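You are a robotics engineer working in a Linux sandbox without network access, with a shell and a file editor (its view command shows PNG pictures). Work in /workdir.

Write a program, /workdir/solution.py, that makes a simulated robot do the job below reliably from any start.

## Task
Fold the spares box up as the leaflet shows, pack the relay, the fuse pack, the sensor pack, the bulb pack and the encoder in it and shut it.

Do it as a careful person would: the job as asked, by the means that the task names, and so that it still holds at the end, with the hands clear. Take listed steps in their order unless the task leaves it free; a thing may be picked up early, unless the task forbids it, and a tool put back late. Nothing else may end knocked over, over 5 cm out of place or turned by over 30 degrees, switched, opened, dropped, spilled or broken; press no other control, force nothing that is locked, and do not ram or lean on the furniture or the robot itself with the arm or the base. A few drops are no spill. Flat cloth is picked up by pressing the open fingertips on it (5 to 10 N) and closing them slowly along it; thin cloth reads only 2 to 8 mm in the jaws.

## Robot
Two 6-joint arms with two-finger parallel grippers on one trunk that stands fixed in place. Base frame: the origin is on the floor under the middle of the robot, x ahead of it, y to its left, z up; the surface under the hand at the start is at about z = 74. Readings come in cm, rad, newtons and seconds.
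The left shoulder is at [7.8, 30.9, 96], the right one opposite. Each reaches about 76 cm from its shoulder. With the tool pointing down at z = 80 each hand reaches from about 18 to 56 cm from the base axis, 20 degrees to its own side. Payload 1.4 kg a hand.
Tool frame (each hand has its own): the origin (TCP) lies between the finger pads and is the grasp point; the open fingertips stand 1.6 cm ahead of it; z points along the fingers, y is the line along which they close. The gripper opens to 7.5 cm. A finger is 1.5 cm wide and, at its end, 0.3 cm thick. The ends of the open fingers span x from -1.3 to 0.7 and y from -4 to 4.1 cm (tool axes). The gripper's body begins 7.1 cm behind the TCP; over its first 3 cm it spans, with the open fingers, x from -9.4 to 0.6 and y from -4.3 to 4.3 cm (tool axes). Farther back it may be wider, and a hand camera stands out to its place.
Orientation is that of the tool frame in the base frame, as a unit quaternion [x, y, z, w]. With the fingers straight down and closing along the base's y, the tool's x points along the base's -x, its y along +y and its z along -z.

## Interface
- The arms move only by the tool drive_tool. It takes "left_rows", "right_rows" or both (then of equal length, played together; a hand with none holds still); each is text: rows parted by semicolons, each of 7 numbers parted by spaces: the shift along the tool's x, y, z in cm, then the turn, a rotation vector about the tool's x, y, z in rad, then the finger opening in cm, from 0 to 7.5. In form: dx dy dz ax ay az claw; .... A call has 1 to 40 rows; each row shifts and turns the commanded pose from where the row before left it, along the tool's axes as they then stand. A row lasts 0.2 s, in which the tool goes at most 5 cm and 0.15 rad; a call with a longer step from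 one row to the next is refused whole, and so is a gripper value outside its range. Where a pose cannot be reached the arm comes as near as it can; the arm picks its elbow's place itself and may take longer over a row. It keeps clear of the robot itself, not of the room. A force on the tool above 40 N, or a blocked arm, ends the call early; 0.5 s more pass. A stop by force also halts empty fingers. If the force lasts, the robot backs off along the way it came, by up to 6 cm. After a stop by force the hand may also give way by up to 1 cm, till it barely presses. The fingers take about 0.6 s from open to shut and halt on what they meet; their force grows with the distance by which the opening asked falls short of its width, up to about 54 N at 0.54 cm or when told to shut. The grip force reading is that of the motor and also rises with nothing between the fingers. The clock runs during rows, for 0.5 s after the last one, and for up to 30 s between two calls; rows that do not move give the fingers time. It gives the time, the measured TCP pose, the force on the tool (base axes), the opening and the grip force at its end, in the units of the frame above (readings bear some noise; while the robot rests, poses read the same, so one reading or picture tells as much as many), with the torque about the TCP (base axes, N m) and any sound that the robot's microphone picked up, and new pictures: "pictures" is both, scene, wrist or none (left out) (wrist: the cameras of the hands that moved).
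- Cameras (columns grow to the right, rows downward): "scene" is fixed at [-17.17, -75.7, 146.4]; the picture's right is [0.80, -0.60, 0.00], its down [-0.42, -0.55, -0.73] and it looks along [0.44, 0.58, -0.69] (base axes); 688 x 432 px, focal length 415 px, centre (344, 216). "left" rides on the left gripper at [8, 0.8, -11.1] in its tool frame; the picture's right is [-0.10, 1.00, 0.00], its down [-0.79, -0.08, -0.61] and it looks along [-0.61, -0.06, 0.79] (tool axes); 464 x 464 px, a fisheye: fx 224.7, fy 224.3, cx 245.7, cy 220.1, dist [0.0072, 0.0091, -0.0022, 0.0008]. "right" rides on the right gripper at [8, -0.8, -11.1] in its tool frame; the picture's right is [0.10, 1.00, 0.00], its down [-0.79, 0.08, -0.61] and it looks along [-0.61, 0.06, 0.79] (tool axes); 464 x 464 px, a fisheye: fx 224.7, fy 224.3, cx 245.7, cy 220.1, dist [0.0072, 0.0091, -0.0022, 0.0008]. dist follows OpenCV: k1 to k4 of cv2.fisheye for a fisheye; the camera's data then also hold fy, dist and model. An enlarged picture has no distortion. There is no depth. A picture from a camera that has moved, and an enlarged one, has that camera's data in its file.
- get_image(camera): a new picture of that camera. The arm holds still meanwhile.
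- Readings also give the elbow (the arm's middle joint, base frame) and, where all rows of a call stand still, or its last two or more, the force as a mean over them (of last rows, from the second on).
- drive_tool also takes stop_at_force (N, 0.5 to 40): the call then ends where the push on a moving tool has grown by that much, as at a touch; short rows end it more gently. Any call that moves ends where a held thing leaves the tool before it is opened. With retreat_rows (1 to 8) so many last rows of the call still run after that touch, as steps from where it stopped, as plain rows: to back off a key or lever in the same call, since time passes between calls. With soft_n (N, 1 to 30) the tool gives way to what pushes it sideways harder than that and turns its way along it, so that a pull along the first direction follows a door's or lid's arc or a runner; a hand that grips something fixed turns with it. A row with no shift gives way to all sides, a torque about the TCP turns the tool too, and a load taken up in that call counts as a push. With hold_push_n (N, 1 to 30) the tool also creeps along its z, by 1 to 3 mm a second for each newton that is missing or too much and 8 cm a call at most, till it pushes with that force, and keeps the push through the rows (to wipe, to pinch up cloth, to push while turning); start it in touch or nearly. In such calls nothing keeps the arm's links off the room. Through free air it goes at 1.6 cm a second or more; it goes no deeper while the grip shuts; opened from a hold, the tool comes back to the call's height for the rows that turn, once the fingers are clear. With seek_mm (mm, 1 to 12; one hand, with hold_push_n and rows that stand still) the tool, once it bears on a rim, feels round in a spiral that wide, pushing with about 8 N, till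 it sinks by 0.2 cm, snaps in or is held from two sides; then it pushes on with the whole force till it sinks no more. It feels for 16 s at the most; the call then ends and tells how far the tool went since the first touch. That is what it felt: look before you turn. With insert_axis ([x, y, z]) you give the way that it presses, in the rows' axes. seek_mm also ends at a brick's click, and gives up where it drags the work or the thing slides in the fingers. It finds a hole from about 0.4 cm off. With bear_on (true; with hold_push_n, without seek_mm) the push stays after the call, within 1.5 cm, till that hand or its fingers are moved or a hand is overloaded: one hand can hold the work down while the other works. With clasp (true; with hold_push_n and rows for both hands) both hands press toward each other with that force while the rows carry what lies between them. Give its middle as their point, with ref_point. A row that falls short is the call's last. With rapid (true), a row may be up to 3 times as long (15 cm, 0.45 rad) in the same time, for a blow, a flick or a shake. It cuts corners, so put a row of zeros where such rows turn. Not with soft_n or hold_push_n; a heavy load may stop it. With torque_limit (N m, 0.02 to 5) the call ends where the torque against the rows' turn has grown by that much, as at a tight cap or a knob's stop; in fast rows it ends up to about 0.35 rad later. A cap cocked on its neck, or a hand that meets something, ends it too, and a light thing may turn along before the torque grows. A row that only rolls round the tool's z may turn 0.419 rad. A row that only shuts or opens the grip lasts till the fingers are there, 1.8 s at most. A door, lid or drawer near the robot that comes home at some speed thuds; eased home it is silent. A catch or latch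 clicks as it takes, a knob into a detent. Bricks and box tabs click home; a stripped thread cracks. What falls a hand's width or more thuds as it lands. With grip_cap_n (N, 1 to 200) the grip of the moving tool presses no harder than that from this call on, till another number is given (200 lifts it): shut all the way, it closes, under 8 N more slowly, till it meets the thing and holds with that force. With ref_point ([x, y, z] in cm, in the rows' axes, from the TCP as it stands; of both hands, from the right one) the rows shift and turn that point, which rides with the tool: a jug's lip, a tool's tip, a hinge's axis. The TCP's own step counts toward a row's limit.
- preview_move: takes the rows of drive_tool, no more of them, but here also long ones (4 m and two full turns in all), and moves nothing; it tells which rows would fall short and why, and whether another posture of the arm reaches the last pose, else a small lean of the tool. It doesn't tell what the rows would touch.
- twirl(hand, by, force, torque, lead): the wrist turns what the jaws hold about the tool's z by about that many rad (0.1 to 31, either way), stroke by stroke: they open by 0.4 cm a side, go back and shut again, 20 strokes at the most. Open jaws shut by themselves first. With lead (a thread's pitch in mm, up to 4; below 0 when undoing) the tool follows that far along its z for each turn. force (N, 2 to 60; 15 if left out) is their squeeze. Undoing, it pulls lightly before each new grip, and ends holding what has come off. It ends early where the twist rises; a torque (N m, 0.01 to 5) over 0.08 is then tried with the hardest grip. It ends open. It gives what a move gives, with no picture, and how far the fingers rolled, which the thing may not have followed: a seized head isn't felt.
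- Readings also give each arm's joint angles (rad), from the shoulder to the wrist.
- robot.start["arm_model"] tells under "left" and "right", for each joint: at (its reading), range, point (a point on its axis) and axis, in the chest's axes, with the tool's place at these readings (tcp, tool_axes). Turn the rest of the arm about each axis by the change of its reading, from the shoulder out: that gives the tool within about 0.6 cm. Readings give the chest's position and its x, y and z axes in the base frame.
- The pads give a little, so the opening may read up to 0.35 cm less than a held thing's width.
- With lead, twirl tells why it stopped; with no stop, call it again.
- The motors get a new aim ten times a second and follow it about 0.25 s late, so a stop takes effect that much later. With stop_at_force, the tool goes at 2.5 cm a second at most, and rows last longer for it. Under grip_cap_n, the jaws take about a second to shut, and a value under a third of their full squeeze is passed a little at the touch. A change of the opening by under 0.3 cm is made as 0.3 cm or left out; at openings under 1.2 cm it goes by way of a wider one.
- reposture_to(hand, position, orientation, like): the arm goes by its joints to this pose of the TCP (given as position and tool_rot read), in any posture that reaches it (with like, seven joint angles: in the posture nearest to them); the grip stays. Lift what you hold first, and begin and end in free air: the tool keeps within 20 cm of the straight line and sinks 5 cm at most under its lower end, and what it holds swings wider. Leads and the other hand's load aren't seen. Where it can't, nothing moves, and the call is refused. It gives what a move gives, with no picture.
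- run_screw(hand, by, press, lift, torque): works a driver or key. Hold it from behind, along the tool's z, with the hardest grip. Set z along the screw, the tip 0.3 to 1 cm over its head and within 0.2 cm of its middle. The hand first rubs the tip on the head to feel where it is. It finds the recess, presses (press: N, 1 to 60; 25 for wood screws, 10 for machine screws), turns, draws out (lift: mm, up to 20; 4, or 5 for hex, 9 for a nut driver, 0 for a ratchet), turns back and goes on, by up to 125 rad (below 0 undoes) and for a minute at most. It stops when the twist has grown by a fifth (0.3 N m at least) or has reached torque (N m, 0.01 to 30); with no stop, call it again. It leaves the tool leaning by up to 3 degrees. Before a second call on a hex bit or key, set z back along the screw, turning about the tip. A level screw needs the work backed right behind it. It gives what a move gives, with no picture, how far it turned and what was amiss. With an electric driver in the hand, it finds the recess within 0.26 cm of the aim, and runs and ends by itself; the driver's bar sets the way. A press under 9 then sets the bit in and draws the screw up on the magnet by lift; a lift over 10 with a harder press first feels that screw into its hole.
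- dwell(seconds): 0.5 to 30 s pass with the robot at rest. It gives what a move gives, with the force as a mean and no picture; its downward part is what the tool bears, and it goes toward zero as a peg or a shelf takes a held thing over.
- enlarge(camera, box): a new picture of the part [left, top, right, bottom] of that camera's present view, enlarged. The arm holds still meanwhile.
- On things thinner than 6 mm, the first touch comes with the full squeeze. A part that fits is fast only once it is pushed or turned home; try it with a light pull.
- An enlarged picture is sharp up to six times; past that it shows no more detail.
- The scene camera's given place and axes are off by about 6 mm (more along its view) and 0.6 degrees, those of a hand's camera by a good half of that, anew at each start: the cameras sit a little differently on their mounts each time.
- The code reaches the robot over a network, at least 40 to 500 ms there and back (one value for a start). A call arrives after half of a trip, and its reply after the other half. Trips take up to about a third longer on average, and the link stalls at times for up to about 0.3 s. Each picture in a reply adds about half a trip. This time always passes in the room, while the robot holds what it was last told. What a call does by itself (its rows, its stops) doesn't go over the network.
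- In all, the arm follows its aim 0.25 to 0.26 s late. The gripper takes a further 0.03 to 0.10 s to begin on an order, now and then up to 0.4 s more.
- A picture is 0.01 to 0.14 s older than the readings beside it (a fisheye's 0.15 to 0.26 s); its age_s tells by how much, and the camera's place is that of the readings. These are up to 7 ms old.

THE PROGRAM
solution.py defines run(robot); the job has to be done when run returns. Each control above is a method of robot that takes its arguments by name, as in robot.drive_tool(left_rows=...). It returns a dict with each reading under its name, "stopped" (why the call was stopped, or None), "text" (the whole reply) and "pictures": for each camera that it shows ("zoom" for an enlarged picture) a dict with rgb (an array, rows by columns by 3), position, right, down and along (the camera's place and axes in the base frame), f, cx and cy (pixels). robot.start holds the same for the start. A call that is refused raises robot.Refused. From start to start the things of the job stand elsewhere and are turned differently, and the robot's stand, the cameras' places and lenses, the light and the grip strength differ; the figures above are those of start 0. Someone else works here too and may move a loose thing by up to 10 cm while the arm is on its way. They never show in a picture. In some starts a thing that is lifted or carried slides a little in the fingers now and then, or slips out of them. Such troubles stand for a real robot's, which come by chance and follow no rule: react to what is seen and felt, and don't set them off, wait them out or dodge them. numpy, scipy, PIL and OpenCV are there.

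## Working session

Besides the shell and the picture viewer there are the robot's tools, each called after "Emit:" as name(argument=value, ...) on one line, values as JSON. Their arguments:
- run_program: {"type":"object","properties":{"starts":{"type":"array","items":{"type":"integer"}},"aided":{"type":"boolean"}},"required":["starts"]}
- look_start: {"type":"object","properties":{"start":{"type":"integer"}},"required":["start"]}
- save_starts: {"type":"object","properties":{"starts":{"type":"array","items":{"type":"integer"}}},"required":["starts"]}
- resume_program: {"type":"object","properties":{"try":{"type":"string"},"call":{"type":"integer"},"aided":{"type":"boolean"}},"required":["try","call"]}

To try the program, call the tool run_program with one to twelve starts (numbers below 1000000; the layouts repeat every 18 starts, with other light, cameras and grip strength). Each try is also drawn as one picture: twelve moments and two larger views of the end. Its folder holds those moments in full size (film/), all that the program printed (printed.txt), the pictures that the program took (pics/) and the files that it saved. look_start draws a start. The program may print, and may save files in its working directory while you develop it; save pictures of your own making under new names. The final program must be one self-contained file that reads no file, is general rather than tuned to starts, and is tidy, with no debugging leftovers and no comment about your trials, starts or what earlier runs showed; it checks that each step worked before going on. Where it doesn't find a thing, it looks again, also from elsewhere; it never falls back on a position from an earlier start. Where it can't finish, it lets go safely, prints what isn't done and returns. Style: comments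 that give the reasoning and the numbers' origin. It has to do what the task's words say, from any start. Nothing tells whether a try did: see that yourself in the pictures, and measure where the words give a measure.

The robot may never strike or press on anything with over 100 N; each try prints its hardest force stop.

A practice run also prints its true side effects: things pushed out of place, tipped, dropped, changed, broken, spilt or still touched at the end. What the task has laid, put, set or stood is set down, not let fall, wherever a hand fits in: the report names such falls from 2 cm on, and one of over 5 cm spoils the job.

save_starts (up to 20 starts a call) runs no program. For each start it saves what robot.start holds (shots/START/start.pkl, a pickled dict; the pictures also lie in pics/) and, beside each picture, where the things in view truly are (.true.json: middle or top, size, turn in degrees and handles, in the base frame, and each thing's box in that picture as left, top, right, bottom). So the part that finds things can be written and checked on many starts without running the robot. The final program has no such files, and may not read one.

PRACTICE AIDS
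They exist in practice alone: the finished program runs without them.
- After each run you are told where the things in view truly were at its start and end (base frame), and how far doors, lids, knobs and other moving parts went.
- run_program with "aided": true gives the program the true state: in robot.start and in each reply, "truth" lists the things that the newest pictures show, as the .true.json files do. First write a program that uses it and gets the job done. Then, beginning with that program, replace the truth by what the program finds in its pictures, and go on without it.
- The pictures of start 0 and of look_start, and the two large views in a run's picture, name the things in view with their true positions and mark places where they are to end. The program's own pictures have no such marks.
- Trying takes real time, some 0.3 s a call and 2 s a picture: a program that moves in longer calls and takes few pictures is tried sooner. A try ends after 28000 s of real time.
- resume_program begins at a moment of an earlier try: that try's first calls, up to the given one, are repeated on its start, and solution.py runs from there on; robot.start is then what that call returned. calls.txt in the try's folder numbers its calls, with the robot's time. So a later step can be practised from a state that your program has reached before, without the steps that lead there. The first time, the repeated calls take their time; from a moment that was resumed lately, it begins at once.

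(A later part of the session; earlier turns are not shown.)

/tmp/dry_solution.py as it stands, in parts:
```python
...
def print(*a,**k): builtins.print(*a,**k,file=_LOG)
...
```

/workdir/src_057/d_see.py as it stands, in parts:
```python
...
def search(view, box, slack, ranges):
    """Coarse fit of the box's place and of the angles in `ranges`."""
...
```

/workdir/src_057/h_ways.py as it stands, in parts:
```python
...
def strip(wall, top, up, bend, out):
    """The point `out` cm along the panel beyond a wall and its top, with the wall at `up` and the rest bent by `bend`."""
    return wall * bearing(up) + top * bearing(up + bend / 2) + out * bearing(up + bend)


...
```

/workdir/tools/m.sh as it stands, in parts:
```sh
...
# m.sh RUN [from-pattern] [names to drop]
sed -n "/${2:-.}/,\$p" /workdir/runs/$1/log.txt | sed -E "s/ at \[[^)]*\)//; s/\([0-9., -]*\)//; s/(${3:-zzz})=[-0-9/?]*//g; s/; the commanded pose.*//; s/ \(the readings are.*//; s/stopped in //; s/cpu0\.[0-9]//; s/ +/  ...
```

```bash
cd /workdir; sed -n '/raising the front/,$p' runs/057_start32/log.txt | sed -E 's/ +/ /g; s/ at \[[^]]*\] -?[0-9]+ true \([^)]*\)//; s/(Rbe|Lbe)=[^ ]* //g; s/cpu.*//; s/STOP stopped in row/STOP/; s/; the commanded pose.*//; s/np.int64//' | sed -n '18,135p' | cut -c1-170
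```

```text
 look[447 1082s] r ok d [-0.89 1.72 0.05] -0.9 front=43/44 top=12/11 inner=12/10 Rside=79/81 Rfe=89/89 Lside=85/83 Lfe=89/90 
 plan: here None there 4.6 ('Roll', 2, -50, 'left', 1, -30)
draw ('Hold', 'right side', 'right', -3, 1, 0, 0.0, 2.2, (0), 0) [ 42.5 -17.5] -180
 look[449 1095s] r ok d [0.56 0.03 0.06] 0.1 front=43/44 top=12/11 inner=11/10 Rside=81/81 Rfe=89/89 Lside=85/83 Lfe=89/90 
 look[458 1108s] r ok d [-0.07 -0.25 0.08] 0.6 front=44/44 top=11/11 inner=11/10 Rside=81/81 Rfe=89/89 Lside=84/83 Lfe=89/90 
('Roll', 2, -50, 'left', 1, -30) ('Hold', 'left side', 'right', 3, 1, 0, 18.0, 2.2, (0), 11) cost 4.2
straighten ('Hold', 'right side', 'right', -3, 1, 0, 0.0, 2.2, (0), 0)
('Roll', 2, -50, 'left', 1, -30) ('Hold', 'left side', 'right', 3, 1, 0, 18.0, 2.2, (0), 11) cost 4.2
 look[468 1129s] r ok d [-0.12 -0.18 0.01] 0.4 front=44/44 top=11/11 inner=11/10 Rside=83/81? Rfe=89/89 Lside=84/83 Lfe=89/90 
 look[473 1138s] l ok d [ 0.64 -0.22 -0.18] 1.3 front=44/44 top=11/11 inner=11/10 Rside=84/81? Rfe=89/89 Lside=85/90 Lfe=89/90 
 swayed: in [ 0.62 -0.28 1.16] out [ 0.82 -0.28 1.13] tilt -9.9 op 0.21 g59 F [-10 -2 17]
 under: in [5.3 1.32 5.47] out [7.89 1.29 2.34] tilt -50.5 op 4.07 g0 F [-2 3 2]
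 up: in [1.25 0.47 7.98] out [5.62 0.42 2.55] tilt -51.4 op 6.97 g0 F [-1 4 0]
 righted: in [-0.01 -0.35 1.23] out [ 0.2 -0.35 1.22] tilt -0.2 op 0.21 g59 F [ 6 0 17]
 up: in [-1.19 0.44 8.12] out [2.34 0.41 3.96] tilt -49.9 op 5.46 g0 F [ 0 4 -1]
 goal 44 at 44 lag -0.1 off [0.47 0.15 0.07] fw -0.1 op 4.7 g0
 goal 65 at 65 lag -0.2 off [ 0.51 0.02 -0.19] fw -0.3 op 3.8 g1
 goal 86 at 86 lag -0.3 off [ 0.54 -0.01 -0.29] fw -0.6 op 3.2 g3
 [485] STOP 3 (left hand): the held thing left the tool
 goal 107 at 104 lag 0.1 off [ 0.4 -0.04 0.16] fw -0.5 op 2.7 g2
 goal 126 at 117 lag 0.5 off [0.18 0.01 0.58] fw 0.1 op 3.0 g2
 goal 138 at 123 lag 0.7 off [-0.02 0.04 0.96] fw 0.9 op 3.0 g2
 [490] STOP 1 (left hand): the held thing left the tool
 goal 144 at 138 lag 0.2 off [-0.37 -0.12 0.53] fw 1.2 op 2.7 g3
 goal 159 at 150 lag 0.3 off [-0.4 0.08 0.73] fw 1.6 op 2.2 g6
 goal 162 at 153 lag 0.4 off [-0.18 0.22 0.69] fw 2.1 op 2.0 g7
 [495] STOP 1 (left hand): the held thing left the tool
 goal 162 at 162 lag 0.0 off [-0.24 0.06 -0.13] fw 2.1 op 1.9 g2
 squeeze -8 1.6 0 200: in [-1.19 -0.33 2.61] out [-0.14 -0.34 2.49] tilt -7.3 op 1.05 g53 F [ 2 -6 5]
 squeeze 0 1.6 0 200: in [-1.08 -0.34 2.52] out [-0.24 -0.35 2.52] tilt -0.8 op 0.84 g40 F [-4 9 4]
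 squeeze 0 0.5 20 10: in [-0.95 0.26 1.71] out [-0.13 0.25 1.72] tilt -0.1 op 0.82 g40 F [-2 4 26]
 squeeze 0 0.5 20 6: in [-0.93 0.25 1.72] out [-0.11 0.24 1.72] tilt -0.0 op 0.82 g40 F [-2 4 27]
 squeeze 0 0.5 14 40: in [-0.97 0.02 1.96] out [-0.15 0.01 1.97] tilt -0.0 op 0.82 g40 F [-4 8 21]
 squeeze 8 0.5 14 40: in [-1.12 -0.02 1.92] out [-0.12 0. 2.03] tilt 7.1 op 1.01 g38 F [-4 11 21]
 squeeze 0 0.8 0 20: in [-1.01 -0.32 2.26] out [-0.15 -0.32 2.27] tilt 0.8 op 0.86 g16 F [ 1 -1 8]
 [506] left hand out of reach, approached as far as the arm can: row 3 (row 3: the arm would meet the other arm; short by 0.8 cm and 0.0 rad)
 look[513 1209s] r ok d [ 0.01 -0.92 0.14] 0.3 front=67/52 top=49/33 inner=46/74 Rside=82/81 Rfe=89/87 Lside=84/84 Lfe=89/90 
 FAILED the front wall springs open
 look[515 1214s] r ok d [ 0.09 0.83 -0. ] -0.2 front=57/52 top=47/33 inner=57/74 Rside=81/81 Rfe=89/87 Lside=84/84 Lfe=89/90 
('Roll', -2, -42, 'left', 1, -30) ('Hold', 'right side', 'right', 3, 1, -36, 18.0, 2.2, (0), 11) cost 6.0
straighten ('Hold', 'right side', 'right', 3, -1, 0, 0.0, 2.2, (0), 0)
 look[517 1221s] r ok d [0.1 0.28 0.04] -0.2 front=56/52 top=47/33 inner=58/74 Rside=81/81 Rfe=89/87 Lside=84/84? Lfe=89/90 
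('Roll', -2, -42, 'left', 1, -30) ('Hold', 'right side', 'right', 3, 1, -36, 18.0, 2.2, (0), 11) cost 6.1
 look[527 1242s] r ok d [ 0.06 0.18 -0.03] 0.4 front=55/52 top=47/33 inner=57/74 Rside=82/81 Rfe=89/88 Lside=84/84 Lfe=89/90 
 look[532 1250s] l ok d [ 0.77 -0.85 -0.17] 0.7 front=56/52 top=47/33 inner=57/74 Rside=82/91 Rfe=89/88 Lside=86/84 Lfe=89/90 
 swayed: in [0.99 0.85 1.97] out [1.2 0.84 1.93] tilt -9.7 op 0.21 g59 F [ 2 -6 18]
 under: in [-3.37 0.19 7.59] out [2.16 0.16 2.53] tilt -42.6 op 7.50 g0 F [-4 4 2]
 up: in [-4.84 0.11 8.65] out [0.63 0.03 3.51] tilt -43.6 op 7.50 g0 F [-4 8 1]
 righted: in [0.14 0.83 2.08] out [0.35 0.83 2.08] tilt -0.2 op 0.21 g59 F [-2 -2 18]
 up: in [-3.01 0.76 3.91] out [0.06 0.83 2.17] tilt -29.0 op 3.53 g1 F [-2 4 5]
 [540] STOP 4 (left hand): the held thing left the tool
 goal 126 at 126 lag -1.1 off [ 1.01 0.23 -1.58] fw -1.4 op 3.0 g1
 goal 147 at 147 lag -0.2 off [ 0.73 0.36 -0.95] fw -1.6 op 2.7 g0
 goal 162 at 162 lag 0.1 off [ 0.59 0.41 -0.84] fw -1.5 op 2.0 g1
 squeeze -8 1.6 0 200: in [-1.37 0.5 1.67] out [-0.33 0.47 1.56] tilt -7.0 op 1.05 g58 F [ 5 -8 3]
 squeeze 0 1.6 0 200: in [-1.29 0.7 1.46] out [-0.45 0.68 1.46] tilt -1.1 op 0.84 g45 F [-3 6 2]
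 squeeze 0 0.5 20 10: in [-1.3 1.17 0.75] out [-0.46 1.15 0.75] tilt -0.8 op 0.84 g44 F [-3 3 23]
 squeeze 0 0.5 20 6: in [-1.3 1.17 0.75] out [-0.46 1.15 0.75] tilt -0.8 op 0.84 g44 F [-2 4 23]
 squeeze 0 0.5 14 40: in [-1.28 0.99 0.93] out [-0.44 0.97 0.93] tilt -0.8 op 0.84 g45 F [-4 7 18]
 squeeze 8 0.5 14 40: in [-1.39 0.96 0.87] out [-0.37 0.98 0.98] tilt 6.5 op 1.03 g37 F [-6 13 18]
 squeeze 0 0.8 0 20: in [-1.29 0.5 1.31] out [-0.43 0.5 1.32] tilt 0.4 op 0.86 g16 F [ 1 -3 4]
 look[560 1301s] l BAD d [0. 0. 0.] -0.0 front=56/52 top=47/34 inner=57/74 Rside=82/81 Rfe=89/89 Lside=86/84 Lfe=89/88 
 look[563 1312s] r ok d [-0.51 0.14 0.16] -0.1 front=58/52 top=50/34 inner=56/74 Rside=81/81 Rfe=89/89 Lside=85/84 Lfe=89/88 
 FAILED the front wall springs open
 look[565 1318s] r ok d [-0.08 0.03 -0. ] -0.1 front=58/52 top=50/34 inner=58/74 Rside=81/81 Rfe=89/89 Lside=84/84 Lfe=89/88 
('Roll', -2, -50, 'left', 1, -30) ('Hold', 'right side', 'right', 3, 1, -36, 18.0, 2.2, (0), 11) cost 7.2
straighten ('Hold', 'right side', 'right', 3, -1, 0, 0.0, 2.2, (0), 0)
 look[567 1324s] r ok d [0.18 0.23 0.03] -0.2 front=56/52 top=49/34 inner=57/74 Rside=81/81 Rfe=89/89 Lside=84/84? Lfe=89/88? 
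('Roll', 2, -34, 'left', 1, -30) ('Hold', 'left side', 'right', 3, 1, 0, 18.0, 2.2, (0), 11) cost 6.2
 look[575 1341s] r ok d [0.11 0.14 0.01] 1.1 front=54/52 top=48/34 inner=56/74 Rside=83/81 Rfe=89/89 Lside=84/84 Lfe=89/88 
 look[581 1350s] l ok d [-0.46 -0.24 -0.17] 1.2 front=53/52 top=48/34 inner=57/74 Rside=80/80 Rfe=89/89 Lside=85/90 Lfe=89/88 
 swayed: in [ 0.51 -0.34 1.84] out [ 0.71 -0.34 1.8 ] tilt -10.6 op 0.21 g59 F [-8 -3 17]
 under: in [-3.99 0.24 6.61] out [2.2 0.21 2.4 ] tilt -34.4 op 7.48 g0 F [-3 6 2]
 up: in [-5.27 0.16 7.44] out [0.91 0.15 3.2 ] tilt -34.5 op 7.50 g1 F [-5 9 0]
 righted: in [-0.24 -0.48 1.89] out [-0.03 -0.48 1.89] tilt -1.2 op 0.21 g59 F [ 5 0 18]
 up: in [-3.13 0.84 3.91] out [-0.04 0.88 2.36] tilt -26.3 op 3.46 g3 F [-4 6 5]
 [589] STOP 3 (left hand): the held thing left the tool
 goal 128 at 128 lag -0.7 off [ 0.89 0.24 -1.04] fw -0.8 op 3.0 g1
 goal 149 at 149 lag 0.0 off [ 0.69 0.27 -0.42] fw -0.8 op 2.5 g2
 [593] STOP 2 (left hand): the held thing left the tool
 goal 161 at 161 lag 0.0 off [ 0.48 0.14 -0.41] fw -0.8 op 1.9 g2
 squeeze -8 1.6 0 200: in [-1.32 0.46 2.03] out [-0.26 0.43 1.91] tilt -7.3 op 1.07 g59 F [ 4 -8 4]
 squeeze 0 1.6 0 200: in [-1.17 0.53 1.94] out [-0.33 0.52 1.93] tilt -0.9 op 0.84 g56 F [-5 9 3]
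 squeeze 0 0.5 20 10: in [-1.06 0.88 0.41] out [-0.12 0.88 0.41] tilt -0.2 op 0.94 g15 F [-1 -1 21]
 [599] STOP 2 (left hand): the force on the tool passed its limit at 40 N (the readings are from after the stop)
 squeeze 0 0.5 20 6: in [-1.16 0.6 0.68] out [-0.24 0.6 0.68] tilt -0.0 op 0.92 g6 F [ 0 -1 0]
 squeeze 0 0.5 14 40: in [-1.24 0.96 0.23] out [-0.38 0.96 0.23] tilt -0.4 op 0.86 g31 F [-1 3 16]
 squeeze 8 0.5 14 40: in [-1.32 0.94 0.26] out [-0.29 0.97 0.36] tilt 6.5 op 1.03 g35 F [-3 5 18]
 squeeze 0 0.8 0 20: in [-1.36 0.59 0.74] out [-0.48 0.59 0.73] tilt -0.4 op 0.88 g16 F [ 1 -2 3]
 [605] left hand out of reach, approached as far as the arm can: row 3 (row 3: the arm would meet the other arm; short by 0.4 cm and 0.0 rad)
 look[612 1407s] r ok d [0.37 0.19 0.11] 1.2 front=58/52 top=48/30 inner=53/74 Rside=80/81 Rfe=89/86 Lside=85/84 Lfe=89/90 Lwing=0/1? 
 FAILED the front wall springs open
 look[614 1412s] r ok d [-0.03 0.07 0.01] -0.1 front=57/52 top=47/30 inner=54/74 Rside=80/81 Rfe=89/86 Lside=84/84 Lfe=89/90 Lwing=0/1? 
 plan: here 8.1 there 6.2 ('Roll', 0, -50, 'left', -1, 0)
draw ('Hold', 'left side', 'right', 3, 1, 0, 0.0, 2.2, (0), 0) [ 36.5 -15. ] -159
 look[616 1425s] r ok d [0.06 0.34 0.03] 0.4 front=55/52 top=46/30 inner=54/74 Rside=80/81? Rfe=89/86? Lside=85/84 Lfe=89/90 Lwing=0/1? 
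 look[627 1440s] r ok d [-0.11 0.32 0.06] 0.7 front=54/52 top=45/30 inner=53/74 Rside=80/81? Rfe=89/86? Lside=85/84 Lfe=89/90 Lwing=0/1 
('Roll', 0, -50, 'left', -1, 0) ('Hold', 'left side', 'right', 3, -1, 36, 18.0, 2.2, (0), 11) cost 5.5
straighten ('Hold', 'right side', 'right', 3, -1, 0, 0.0, 2.2, (0), 0)
 look[629 1446s] r ok d [ 0.32 -0.15 -0.02] -0.3 front=54/52 top=46/30 inner=54/74 Rside=80/81 Rfe=89/86 Lside=85/84? Lfe=89/90 Lwing=0/1? 
('Roll', 0, -50, 'left', -1, 0) ('Hold', 'left side', 'right', 3, -1, 36, 18.0, 2.2, (0), 11) cost 5.4
 look[638 1468s] r ok d [-0.03 0.04 0.11] 0.4 front=54/52 top=46/30 inner=54/73 Rside=83/81 Rfe=89/89 Lside=88/84 Lfe=89/90 Lwing=0/1 
 look[643 1476s] l ok d [ 0.3 -0.08 -0.13] 0.4 front=53/52 top=46/30 inner=55/73 Rside=83/81 Rfe=89/89 Lside=88/90 Lfe=89/90 Lwing=0/1? 
 swayed: in [ 0.65 -0.25 1.61] out [ 0.86 -0.25 1.57] tilt -10.1 op 0.21 g59 F [-7 -1 17]
 under: in [-2.31 0.06 7.91] out [2.38 0.07 2.2 ] tilt -50.6 op 7.39 g0 F [-1 3 2]
 up: in [-3.74 0.08 8.79] out [0.88 0.04 3.01] tilt -51.4 op 7.41 g1 F [-3 5 1]
 righted: in [ 0.1 -0.22 1.72] out [ 0.31 -0.22 1.72] tilt -0.0 op 0.21 g59 F [ 5 0 17]
 up: in [-2.74 0.41 3.95] out [0.51 0.46 1.99] tilt -31.1 op 3.80 g1 F [-1 6 4]
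 goal 122 at 122 lag -1.2 off [ 0.52 -0.19 -1.24] fw -1.4 op 2.9 g0
 goal 143 at 143 lag -0.2 off [ 0.27 0.1 -0.54] fw -1.7 op 2.9 g1
 goal 162 at 162 lag -0.0 off [ 0.23 0.16 -0.52] fw -1.7 op 1.9 g2
 squeeze -8 1.6 0 200: in [-1.15 0.09 1.7 ] out [-0.05 0.09 1.55] tilt -7.8 op 1.11 g59 F [ 5 -8 3]
 squeeze 0 1.6 0 200: in [-0.86 0.23 1.53] out [-0.02 0.23 1.52] tilt -0.7 op 0.84 g59 F [-4 7 1]
 squeeze 0 0.5 20 10: in [-0.82 0.52 -0.1 ] out [ 0.08 0.52 -0.1 ] tilt -0.1 op 0.90 g10 F [-2 3 20]
 squeeze 0 0.5 20 6: in [-0.82 0.52 -0.1 ] out [ 0.08 0.52 -0.1 ] tilt -0.1 op 0.90 g10 F [-2 4 20]
 squeeze 0 0.5 14 40: in [-0.85 0.48 0.02] out [0.01 0.48 0.02] tilt -0.2 op 0.86 g33 F [-2 3 15]
 squeeze 8 0.5 14 40: in [-1.36 0.54 0.03] out [-0.26 0.55 0.15] tilt 6.7 op 1.11 g35 F [-6 9 16]
 squeeze 0 0.8 0 20: in [-1.43 0.32 0.39] out [-0.53 0.33 0.38] tilt -0.9 op 0.90 g15 F [ 2 -4 1]
```

```bash
cd /workdir; cat > /tmp/sq.py <<'E'
import re,glob,sys
for f in sorted(glob.glob('/workdir/runs/05[0347]_start*/log.txt')):
    L=open(f).read().split('\n');out=[]
    g=lambda s:'/'.join(re.findall(r'(?:front|top|inner)=[-\d]+/([-\d]+)',s))
    for i,l in enumerate(L):
        if l.strip().startswith('swayed'):
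            look=[x for x in L[:i] if 'look[' in x][-1]
            after=next((j for j in range(i,len(L)) if 'look[' in L[j] and ' ok ' in L[j]),len(L)-1)
            out.append('   %s -> %s  sq %s'%(g(look),g(L[after]),' '.join(re.search(r'op (\S+)',x)[1]+'@'+re.search(r'in \[\s*\S+\s+\S+\s+([^\]\s]+)',x)[1] for x in L[i:after] if 'squeeze' in x)))
    if len(out)>1: print(f.split('/')[-2],'DONE' if 'CK' in ''.join(x for x in L if ' s4 ' in x) else 'FAIL');print('\n'.join(out))
E
python /tmp/sq.py
```

```text
050_start13 FAIL
   5/26 -> 52/33/74  sq 1.07@2.45 0.85@2.31 0.85@1.85 0.85@1.85 0.81@1.98 1.00@1.93 0.85@2.16
   52/33/74 -> 52/34/74  sq 1.07@2.16 0.81@1.92 0.93@-0.07 0.89@-0.16 0.81@-0.02 1.00@-0.08 0.89@0.27
   52/34/74 -> 53/34/74  sq 
   53/34/74 -> 45/34/74  sq 
   45/34/74 -> 53/34/61  sq 
   53/34/61 -> 53/34/74  sq 1.11@1.79 0.85@1.65 0.96@-0.2 0.93@-0.3 0.85@-0.11 0.96@-0.17 0.93@0.04
   53/34/74 -> 53/34/74  sq 
   53/34/74 ->   sq 
050_start14 FAIL
   28/5 -> 0/28/5  sq 0.00@1.22
   0/28/5 -> 27/5  sq 0.00@1.29
   27/5 -> 27/5  sq 0.00@0.93
   27/5 -> 0/27/5  sq 0.00@1.5
   0/27/4 -> -0/27/4  sq 0.00@1.99
   -0/27/4 -> -0/27/4  sq 0.00@2.2
   0/27/4 -> 0/27/4  sq 0.00@1.67
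   0/27/4 ->   sq 
050_start15 FAIL
   13/38 -> 0/14/46  sq 
   0/14/46 -> 0/14/56  sq 
   0/14/56 -> 0/14/62  sq 
   0/14/62 -> -0/14/69  sq 0.00@1.
   0/14/69 -> -0/14/75  sq 0.00@0.82
050_start16 DONE
   23/1 -> 50/21/3  sq 0.58@2.53 0.51@2.49 0.26@2.06
   49/21/3 -> 89/86/93  sq 1.12@2.24 0.86@2.14 0.93@-0.3 0.90@-0.02
050_start3 DONE
   24/4 -> 52/46/60  sq 1.29@2.9 1.28@2.87 1.55@1.36 1.77@0.24 1.43@0.42 1.43@0.43 1.21@0.88
   51/46/60 -> 90/80/99  sq 0.95@2.63 0.87@2.49 0.95@1.54 0.92@1.93
053_start15 DONE
   17/29 -> 53/31/25  sq 
   53/31/25 -> 90/75/104  sq 1.12@2.55 0.86@2.38 0.92@0.45 0.92@0.48 0.89@0.55 0.96@0.54 0.89@0.73
053_start2 DONE
   26/4 -> 52/30/65  sq 1.22@2.17 1.06@2.08 1.06@-0.03 1.06@-0.03 1.02@-0.02 0.92@0.03 0.92@0.07
   52/30/64 -> 53/40/53  sq 
   52/40/53 -> 53/36/57  sq 
   52/36/57 -> 53/40/64  sq 
   52/40/64 -> 52/40/65  sq 
   52/40/65 -> 52/40/65  sq 
   52/40/65 -> 53/40/65  sq 
   53/40/64 -> 90/75/104  sq 0.96@1.7 0.82@1.54 0.92@0.16 0.92@0.15 0.86@0.19 0.96@0.18 0.92@0.35
053_start9 DONE
   27/3 -> 52/46/56  sq 1.39@3.21 1.39@3.14 2.36@0.65 2.57@-0.12 2.11@-0.01 0.97@0.11 0.88@0.41
   52/46/56 -> 90/81/98  sq 1.04@1.48 0.88@1.45 0.94@-0.05 0.92@0.34Traceback (most recent call last):
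  File "/tmp/sq.py", line 9, in <module>
    out.append('   %s -> %s  sq %s'%(g(look),g(L[after]),' '.join(re.search(r'op (\S+)',x)[1]+'@'+re.search(r'in \[\s*\S+\s+\S+\s+([^\]\s]+)',x)[1] for x in L[i:after] if 'squeeze' in x)))
                                                         ~~~~~~~~^^^^^^^^^^^^^^^^^^^^^^^^^^^^^^^^^^^^^^^^^^^^^^^^^^^^^^^^^^^^^^^^^^^^^^^^^^^^^^^^^^^^^^^^^^^^^^^^^^^^^^^^^^^^^^^^^^^^^^^^^
  File "/tmp/sq.py", line 9, in <genexpr>
    out.append('   %s -> %s  sq %s'%(g(look),g(L[after]),' '.join(re.search(r'op (\S+)',x)[1]+'@'+re.search(r'in \[\s*\S+\s+\S+\s+([^\]\s]+)',x)[1] for x in L[i:after] if 'squeeze' in x)))
                                                                  ~~~~~~~~~~~~~~~~~~~~~~~~^^^
TypeError: 'NoneType' object is not subscriptable
```

```bash
cd /workdir; ls src; wc -l src/*; cat build.sh; cat src/h_ways.py
```

```text
a_geom.py
b_arm.py
c_box.py
d_see.py
e_room.py
f_hands.py
g_survey.py
h_ways.py
i_plan.py
j_job.py
k_main.py
   113 src/a_geom.py
   120 src/b_arm.py
   111 src/c_box.py
   241 src/d_see.py
   132 src/e_room.py
   248 src/f_hands.py
    83 src/g_survey.py
   312 src/h_ways.py
   209 src/i_plan.py
   761 src/j_job.py
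    14 src/k_main.py
  2344 total
#!/bin/bash
cd /workdir; cat src/*.py "$@" > solution.py; python3 -c "import ast;ast.parse(open('solution.py').read())"


# ---------------------------------------------------------------------------------------------------- ways to work
SIDES = ["right side", "left side"]
FRONT = ["front", "top", "inner", "right tab", "left tab"]
ROLLED = FRONT + ["right front ear", "left front ear"]
END = TIP - .3 * X                     # the middle of the shut fingers' end, which is 1.5 by 0.6 cm


class Way:
    """One way to do a step: the hand, and its key poses and openings in the frame of the box or item. The hand has to
    keep off the box but for the panels in `ignores`. It bears with `force`, or with `least` if it can't do more, on
    the points in `stands`, which need the table under them."""
    cost, force, least, stands, ignores = 0.0, 0.0, 0.0, np.zeros((1, 3)), []
    sweeps = []                        # angles that the creases pass, at which the box must not meet the hand that holds it
    shared = None                      # how many of the key poses that hand stays for, if not for all


def combinations(kind, *fixed, **choices):
    """A way for each combination of the choices, which also serves as its key."""
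    ways = []
    for values in itertools.product(*choices.values()):
        ways.append(kind(*fixed, **dict(zip(choices, values))))
        ways[-1].key = (kind.__name__, *values)
    return ways


def bearing(deg):
    """Unit vectors in a crease's frame, at these angles up from the flat panel."""
    return np.stack([cos(deg), 0 * cos(deg), sin(deg)], -1)


def strip(wall, top, up, bend, out):
    """The point `out` cm along the panel beyond a wall and its top, with the wall at `up` and the rest bent by `bend`."""
    return wall * bearing(up) + top * bearing(up + bend / 2) + out * bearing(up + bend)


class Astride(Way):
    """A hand astride a crease, `station` cm from its middle, closing across it. `sign` says which way round the hand
    is, and `lean` how far it leans along the crease. The crease's frame has x out along the flat panel and z up."""
    CHOICES = dict(hand=HANDS, sign=[1, -1], lean=[-30, -15, 0, 15, 30])

    def __init__(self, name, hand, station, sign, lean):
        self.name, self.hand, self.sign, self.lean, self.cost = name, hand, sign, lean, abs(lean) / 30
        k = NAMES.index(name)
        out, along = np.cross(Z, AXIS[k]), station + 22 * ("wing" in name)
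        self.frame = pose(np.column_stack([out, np.cross(Z, out), Z]), PIVOT[k] + abs(AXIS[k]) * along)

    def finger(self, opening, side):
        """The tip of the outer (1) or inner (-1) finger, in the tool frame."""
        return TIP + np.asarray(side * self.sign * opening / 2)[..., None] * Y

    def at(self, tilt, opening, x, z, side=-1):
        """The pose with that finger's tip at (x, z) of the crease's frame. A positive tilt raises the outer finger."""
        R = turn(Y, -np.asarray(tilt, float)) @ turn(X, self.lean) @ frame(-Z, self.sign * Y)
        place = np.asarray(x)[..., None] * X + (np.asarray(z)[..., None] + .5 * abs(sin(self.lean))) * Z
        return self.frame @ placed(R, place, self.finger(np.asarray(opening, float), side))


class Fold(Astride):
    """One finger pins the card inside the crease, the other works the flap from outside, up to a tilt of `tilt`.
    The two creases of the front wall's top bend as one."""
    force, least = 26.0, 20.0          # with less, the flap levers the pinned panel off the table
    GAP = .6                           # between the outer pad and the flap's edge, for the hand to come down
    HOOKS = 27                         # the angle from which the flap's edge slides up a closing pad (friction 0.5)

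    def __init__(self, box, name, hand, station, sign, lean, tilt):
        super().__init__(name, hand, station, sign, lean)
        self.creases, outer = ("top,inner", "inner") if name == "top" else (name, name)
        x = np.arange(3, 6, .02)
        self.length = x[_inside(NAMES.index(outer), apply(self.frame, x[:, None] * X)) > 0].max()
        self.angle, self.tilt = box[self.creases], tilt
        self.inset = min(5.6, OPEN - self.GAP - self.length * max(cos(self.angle), 0))
        self.cost += (49 - tilt) / 15 if self.angle < self.HOOKS else abs(42 - tilt) / 15
        # To reach the edge of a flat flap, the outer finger goes down on the table. The pad begins 0.5 cm from the
        # finger's corner on the side of the tool's -x, so a lean to that side lifts the pad off the edge.
        self.level = -3.5 * (self.angle < 10)
        self.cost += (self.angle < 10) * (2.5 if sign * lean > 0 else .5 * bool(lean))
        # The last pose is for a look at the flap's inner face: from straight above, a standing flap is seen edge-on.
        self.openings, over = np.array([OPEN, OPEN, 6, 3, OPEN, OPEN]), max(self.length * sin(self.angle), 2) + 2.5
        self.poses = self.at([-2, -2, tilt / 2, tilt, tilt, tilt / 2], self.openings, -self.inset, [over, .15, .15, .15, .15, 7])
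        self.stands = apply(self.frame, [[-self.inset, 0, 0], [0, 0, 0]])
        self.ignores = list(itertools.compress(NAMES, CARRIES[NAMES.index(name)]))


class Hold(Astride):
    """A grip on both faces of a standing wall, `height` cm up and leaning out by `slant` degrees: to draw the box over
    the table, or to hold it down with that wall upright. If there is a `sway`, a last pose leans it out by that much."""

    def __init__(self, name, hand, station, sign, lean, force=0.0, height=2.2, slant=0, sway=0):
        super().__init__(name, hand, station, sign, lean)
        self.openings, self.force, self.least = np.array([5, 5, 0, 0][:3 + bool(sway)]), force, .6 * force
        slants = np.array([slant, slant, slant, sway])
        out = height * sin(slants) + [.8, .8, 0, 0] if name != "front" else -.34
        self.poses = self.at(-slants, 0, out, np.array([6.5, height, height, height]))[:len(self.openings)]
        self.ignores, self.stands = ROLLED if name == "front" else [name], apply(self.frame, [[-1, 0, 0]]) * (force > 0)


class Nudge(Hold):
    """A grip on a wing of the raised lid that leans it in."""

    def __init__(self, box, name, hand, station, sign, lean):
        super().__init__(name, hand, station, sign, lean, sway=-16)
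        self.poses = inv(box.base) @ box.panels()[NAMES.index("lid")] @ self.poses


class Pinch(Hold):
    """A grip on a front ear that draws it back to 0.3 cm beyond its place."""

    def __init__(self, name, hand, station, sign, lean):
        super().__init__("front", hand, station if "right" in name else -station, sign, lean)
        self.poses = pose(p=-.3 * Y) @ self.poses


class Press(Way):
    """Shut fingers that press on a spot by the lowest corner of their end, to pin the box while the other hand works.
    They lean out from the arm's foot and to one side, and are rolled from the middle of the wrist's range."""
    CHOICES = dict(hand=HANDS, lean=[-15, 0, 15, 30, 42], side=[-32, -16, 0, 16, 32], roll=[-90, -45, 0, 45, 90])

    def __init__(self, arms, base, force, spot, hand, lean, side, roll):
        self.hand, self.force, self.least, self.stands, self.openings = hand, force, .6 * force, np.array([spot]), np.zeros(2)
        self.ignores = ROLLED if spot[2] > 1 else []
        self.out = base[:3, :3].T @ unit((apply(base, spot) - arms[hand].foot) * [1, 1, 0])
        R = turn(self.out, side) @ turn(np.cross(self.out, Z), lean) @ frame(-Z, -self.out) @ turn(Z, roll)
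        self.point = END - np.clip(8 * R[2], -1, 1) * [.75, .3, 0]
        self.poses = placed(R, self.stands + [[0, 0, 6], [0, 0, 0]], self.point)
        # The nearer to the box's middle, the less the box tends to turn about the fingers.
        self.cost = norm(self.stands[0]) / 8 + np.hypot(lean, side) / 40


class Seat(Way):
    """Shut fingers press on the top of the rolled wall, with the 1.5 cm of their ends across it."""
    force, least, ignores = 24.0, 18.0, ROLLED

    def __init__(self, hand, station, sign, lean):
        self.hand, self.stands, self.openings, self.cost = hand, np.array([[station, -7.7, 4.95]]), np.zeros(2), abs(lean) / 20
        self.poses = placed(turn(Y, lean) @ frame(-Z, sign * Y), self.stands + [[0, 0, 5], [0, 0, 0]], END)


class Poke(Way):
    """Shut fingers push an ear round while the other hand holds the box. They lean back so that only their tips
    touch it, low down: a push at its top would tip the side wall in and jam the ear on the card under it, or later
    bend the wall out. `facing` is the angle from the push to the tool's x at first; the hand follows a share of the turn.
    Where room is short it starts with only a `part` of its lean, since the first degrees take little force."""
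    CHOICES = dict(hand=HANDS, facing=range(-150, 181, 30), share=[1, .66, .33, 0], part=[1, .35])
    RADIUS, HEIGHT = 4.3, 1.7

    def __init__(self, box, name, hand, facing, share, part):
        self.name, self.hand, self.ignores = name, hand, [name]
        side = PARENT[NAMES.index(name)]
        mirror = np.r_[np.sign(OUTLINE[NAMES.index(name)].mean(0)), 1]
        way = lambda deg: (cos(deg)[:, None] * Y - sin(deg)[:, None] * X) * mirror
        self.angles = e = np.arange(-27, 151, 3.0)
        ahead, off = way(e + 90), facing + (share - 1) * e
        # Over their last 3.2 cm the fingers widen by 1.3 cm on their backs and by 1.9 cm on the side of the tool's -x.
        lean = 5 + atan(np.hypot(1.3 * sin(off), 1.9 * np.minimum(cos(off), 0)), 3.2)
        R = turn(np.cross(ahead, Z), lean * np.interp(e, [0, 33], [part, 1])) @ frame(-Z, way(e + 90 + off))
        clear = CARD / 2 + np.hypot(.75 * cos(off), .3 * sin(off))
        tips = [9.65, 7.82, self.HEIGHT] * mirror + self.RADIUS * way(e) - clear[:, None] * ahead
        # On a side wall that leans out, the ear rises as it turns in; tips that got under it would lever the wall down.
        leaning = about(PIVOT[side], AXIS[side], np.clip(box.angles[side], 72, 90) - 92)
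        self.path, self.ahead = placed(R, apply(leaning, tips), END), rotate(leaning, ahead)
        self.claws, self.points = 0 * e, np.tile(END, (len(e), 1))
        self.pushes = np.interp(e, [-8, 15, 150], [0, 1, 2.6])[:, None] * self.ahead
        keys = self.path[np.searchsorted(e, [-27, 0, 30, 63, 105, 150])]
        self.poses = np.concatenate([raised(keys[:1], 6), keys, raised(keys[3:4], 6)])
        self.openings, self.cost = np.zeros(len(self.poses)), lean.mean() / 25 + 1.5 * (1 - part)


class Roll(Astride):
    """A fingertip gets under the raised edge of the front strip, pushes it up till the wall stands, and bends the inner
    wall over and down. The other finger then meets it from outside the front wall."""
    WALL, TOP, INNER = 4.79, .68, 4.67
    ignores, sweeps = FRONT, [{"front": 90, "top": half, "inner": half} for half in (15, 30, 45, 60)]

    def __init__(self, box, hand, station, sign, lean, tilt):
        super().__init__("front", hand, station, sign, lean)
        first, rise = np.clip(box["top,inner"], 0, 150), np.arange(np.clip(box["front"] - 6, 0, 84), 90, 3)
        self.angles = bend = np.r_[first + 0 * rise, np.linspace(first, 180, int((180 - first) / 3) + 1)]
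        up, self.bent = np.r_[rise, np.full(len(bend) - len(rise), 90)], len(rise)
        # The edge rides on the finger's back, which is 22 degrees steeper than the finger, till the strip is steeper still.
        edge, back = strip(self.WALL, self.TOP, up, bend, self.INNER), 112 + tilt
        # The top's two creases lie so close that a push far out bends only the weaker one, and the tabs then hang too
        # high. So the tip goes to 1.8 cm from them till the top is bent: at once if there is room under the edge, else
        # when the wall stands, since friction from sliding there in the rise would bend the top instead of the wall.
        overlap = np.clip((edge[0, 2] - .8) / sin(back), 1.47, 2.1)
        overlap = np.minimum(np.interp(bend - first, [0, 30], [overlap, 2.85]), np.interp(bend, [110, 145], [2.85, 1.47]))
        tips = edge - overlap[:, None] * bearing(np.maximum(up + bend, back)) + .3 * bearing(np.maximum(up + np.minimum(bend, 120), back) - 90)
        tips[:, 2] = np.maximum(tips[:, 2], .35)
        tilts = np.maximum(np.interp(bend, [0, 60, 90, 160], [tilt, max(tilt, -46), max(tilt, -37), 0]) + up - 90, tilt)
        # The outer fingertip stays 1 cm below the front wall's top. Once the push on the strip is downward, it has to
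        # hold that wall against the ears, or the strip would come to lie on them.
        outside = (np.where(up < 90, .15, np.interp(bend, [55, 90], [1, .15])) - (tips * bearing(up - 90)).sum(1)) / np.maximum(sin(up - tilts), .3)
        below = ((tips * bearing(up)).sum(1) - 3.8) / np.maximum(-cos(up - tilts), .1)
        widest = np.maximum((tips[:, 2] - 2.5) / sin(-tilt), outside * (bend > 90))          # it keeps 2.5 cm off the table
        self.claws = np.clip(np.minimum(np.maximum(outside, below), widest), 0, OPEN)
        # While the edge rides on the finger, friction lifts it, and that needs a push along the strip.
        # A strip that is steep already needs less of it, and would fold under it.
        along = np.interp(up + bend, [back, back + 25], [4 * np.interp(first, [30, 50], [1, .4]), -.5])
        rising = (np.interp(up + bend, [first, first + 9], [-.5, 1.8])[:, None] * bearing(up + bend + 90) -
                  along[:, None] * bearing(up + bend / 2) + np.interp(first, [45, 90], [0, 3.5]) * bearing(up + 90))
        start = tips[0] + 1.5 * bearing(max(up[0] + first, 90) - 90)
        if box["front"] > 30 and first > 82:
            # A wall that has sprung open half-way is pushed up by the outer finger, with the inner one out of the way.
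            tilts[:self.bent], self.claws[:self.bent] = tilt, OPEN
            tips[:self.bent] = 3.2 * bearing(rise) + .15 * bearing(rise - 90) + OPEN * bearing(180 + tilt)
            rising, start = np.interp(up, [up[0], 90], [0, 5])[:, None] * bearing(up + 90), tips[0] + 2.5 * X
        inward, down = (np.interp(bend, [0, 15, 45, 90, 115, 150, 180], f)
                        for f in ([1.5, 3.5, 3.5, 3, 3, 2.2, 1.5], [0, 0, 2, 7, 7.5, 5.5, 4]))
        self.pushes = rotate(self.frame, np.where(up[:, None] < 90, rising, -np.c_[inward, 0 * bend, down]))
        self.path, self.points = self.at(tilts, self.claws, tips[:, 0], tips[:, 2]), self.finger(self.claws, -1)
        self.ahead = rotate(self.frame, bearing(up + bend + 90))
        claw, now = min(self.claws[0] + 2.5 * (first > 60), OPEN), strip(self.WALL, self.TOP, box["front"], first, self.INNER)
        entry = self.at(tilts[0], claw, max(now[0] + 2, start[0]), np.array([max(now[2], start[2], 3) + 3, start[2]]))
        keys = np.r_[0, self.bent // 2, np.linspace(self.bent, len(bend) - 1, 5).astype(int)]
        self.poses = np.concatenate([entry, self.path[keys], self.at([10], 0, -.34, 1.8)])
        self.openings, self.cost = np.r_[claw, claw, self.claws[keys], 0], self.cost + (50 + tilt) / 20


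class Hoist(Astride):
    """A grip on the inner wall, which pulls the front wall upright and the strip beyond it straight again."""
    STEEP = 36                         # bent farther, a strip gives a push too little lever: it folds, and the wall stays down
    ignores, sweeps = FRONT, [{"front": up, "top": 0, "inner": 0} for up in (60, 90)]

    def __init__(self, box, hand, station, sign, lean):
        super().__init__("front", hand, station, sign, lean)
        self.angles = up = np.arange(90, box["front"] - 1, -3)[::-1]
        held = lambda up, slope: self.at(slope - 90, 0, *strip(Roll.WALL, Roll.TOP, up, slope - up, 2.4).T[::2])
        self.path = held(up, np.linspace(box["front,top,inner"], 88, len(up)))
        self.claws, self.points, self.ahead = 0 * up, np.tile(TIP, (len(up), 1)), rotate(self.frame, bearing(up + 90))
        self.pushes, self.rest = np.linspace(1, 3, len(up))[:, None] * self.ahead, held(50, 80)
        entry = self.path[0] @ pose(p=-4 * Z)
        self.poses = np.array([raised(entry, 3), entry, *self.path[[0, len(up) // 2, -1]], self.rest @ pose(p=-7 * Z)])
        self.openings = np.array([5, 5, 0, 0, 0, 5])


class Raise(Hold):
    """A grip on the lid's flap or one of its wings, which swings the lid and the back wall up as one piece."""
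    ANGLE = 56

    def __init__(self, box, name, hand, station, sign, lean):
        super().__init__(name, hand, station, sign, lean)
        swing = lambda deg: about(PIVOT[NAMES.index("back")], X, deg)
        self.angles = np.arange(self.ANGLE, min(box["back"], 40), -1.5)[::-1]
        self.path, self.claws, self.points = swing(self.angles) @ self.poses[2], 0 * self.angles, np.tile(TIP, (len(self.angles), 1))
        # A slight pull along the lid keeps its own crease straight.
        self.ahead, self.pushes = rotate(swing(self.angles), Z), rotate(swing(self.angles), [0, 2, 3])
        self.rest = swing(.6 * (self.ANGLE - 14)) @ self.poses[2]
        self.poses = np.concatenate([inv(box.base) @ box.panels()[NAMES.index("lid")] @ self.poses, self.path[[len(self.path) // 2, -1]]])
        self.openings = np.r_[self.openings, 0, 0]


class Shut(Astride):
    """The outer finger gets under the raised lid, pushes it up and bends it over the box. From ALONE degrees on, its
    push holds the box down by itself. The flap, whose crease can't be set beyond 90 degrees, would land on the front
    wall at LANDS degrees, so from NEAR on the inner finger stands before it, ready to tuck it in."""
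    WALL, LID, LEVER, ALONE, NEAR, LANDS = 4.84, 15.32, 11, 51, 69, 77
    ignores, shared, sweeps = NAMES, 7, [{"back": 90, "lid": lid} for lid in (20, 32, 44, ALONE + 3)]

    def __init__(self, box, hand, station, sign, lean, tilt):
        super().__init__("back", hand, station, sign, lean)
        alone = box["back,lid"] > 90 + self.ALONE - 4      # a lid that has stayed this far down is met from above
        first, rise = np.clip(box["lid"], 0, (self.NEAR if alone else self.ALONE) - 3), np.arange(np.clip(box["back"], 0, 84) - 3, 90, 3)
        self.angles = bend = np.r_[first + 0 * rise, np.arange(90, first, -1.5)[::-1]]
        up, self.bent = np.r_[rise, np.full(len(bend) - len(rise), 90)], len(rise)
        edge, slope = strip(self.WALL, 0, up, bend, self.LID), up + bend
        # The lid's edge rides on the finger's pad till the lid is the steeper of the two.
        inset = np.interp(slope, [50, 90], [2.2, self.LID - self.LEVER])
        self.tips = edge - inset[:, None] * bearing(np.maximum(slope, 90 + tilt)) + .2 * bearing(slope - 90)
        tilts = np.interp(slope - 90, [0, 35, 50, 75, 84], [tilt, max(tilt, -34), -20, -5, -10])
        self.claws = np.full(len(bend), OPEN)
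        self.path, self.points = self.at(tilts, OPEN, self.tips[:, 0], self.tips[:, 2], 1), self.finger(self.claws, 1)
        self.ahead = rotate(self.frame, bearing(slope + 90))
        self.pushes = 2 * self.ahead
        last = [self.tuck(self.NEAR, OPEN), self.tuck(self.LANDS + 3, 4), self.path[-1]]
        if alone:
            self.shared, self.poses = 0, np.array([raised(self.path[0], 8), self.path[0], *last])
        else:
            entry = raised(self.path[:1], -.5) @ pose(p=[[0, 0, -9], [0, 0, -2]])
            self.poses = np.array([*entry, *self.path[np.r_[0, self.bent // 2, self.bent, np.searchsorted(bend, [33, self.ALONE])]], *last])
        self.openings = np.r_[np.full(len(self.poses) - 2, OPEN), 4, OPEN]
        self.cost += (50 + tilt) / 20

    def tuck(self, lid, opening):
        """The outer finger on the lid at this angle, and the hand tilted so that the inner one just clears the front wall:
        a push high on the flap would press the lid down instead of bending the flap."""
        x, _, z = self.tips[np.searchsorted(self.angles, lid)]
        return self.at(np.interp(lid, [self.NEAR, self.LANDS + 3], [19, 14]), opening, x, z, 1)


class Carry(Way):
    """A grip on an item, across its width or its length, with `spare` cm more opening than it needs. The hand leans
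    only about the line along which it closes, so that both fingertips stay equally low, 0.45 cm over the table."""
    stands = NOTHING

    def __init__(self, item, hand, lengthwise, lean, spare):
        self.hand, self.width, self.cost = hand, item.size[1 - lengthwise], abs(lean) / 30 + lengthwise + (3 - spare) / 2
        heights = .45 + .75 * abs(sin(lean)) + .8 * cos(lean) + np.array([7.5, 3, 0])
        self.poses = placed(turn(Z, 90 * lengthwise) @ turn(Y, lean) @ frame(-Z, X), np.outer(heights, Z), END - .8 * Z)
        self.openings = np.full(3, min(self.width + spare, OPEN))


class Rake(Press):
    """Shut fingers press on an item that no grip can get at, and slide it by `shift`."""
    CHOICES = dict(hand=HANDS, lean=[-20, 0, 20, 45, 54, 62], side=range(-48, 49, 16), roll=range(-90, 91, 45))

    def __init__(self, arms, item, shift, **slant):
        super().__init__(arms, item.T, 6.0, (0, 0, item.size[2]), **slant)
        self.shift, self.ignores = shift, []
        # The hand comes in from the side that the item is to go to, where there is room.
        self.poses, self.openings = pose(p=np.outer([.5, 0, 1, 1], shift)) @ self.poses[[0, 1, 1, 0]], np.zeros(4)
        self.stands = np.array([1.4 * self.shift])
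```

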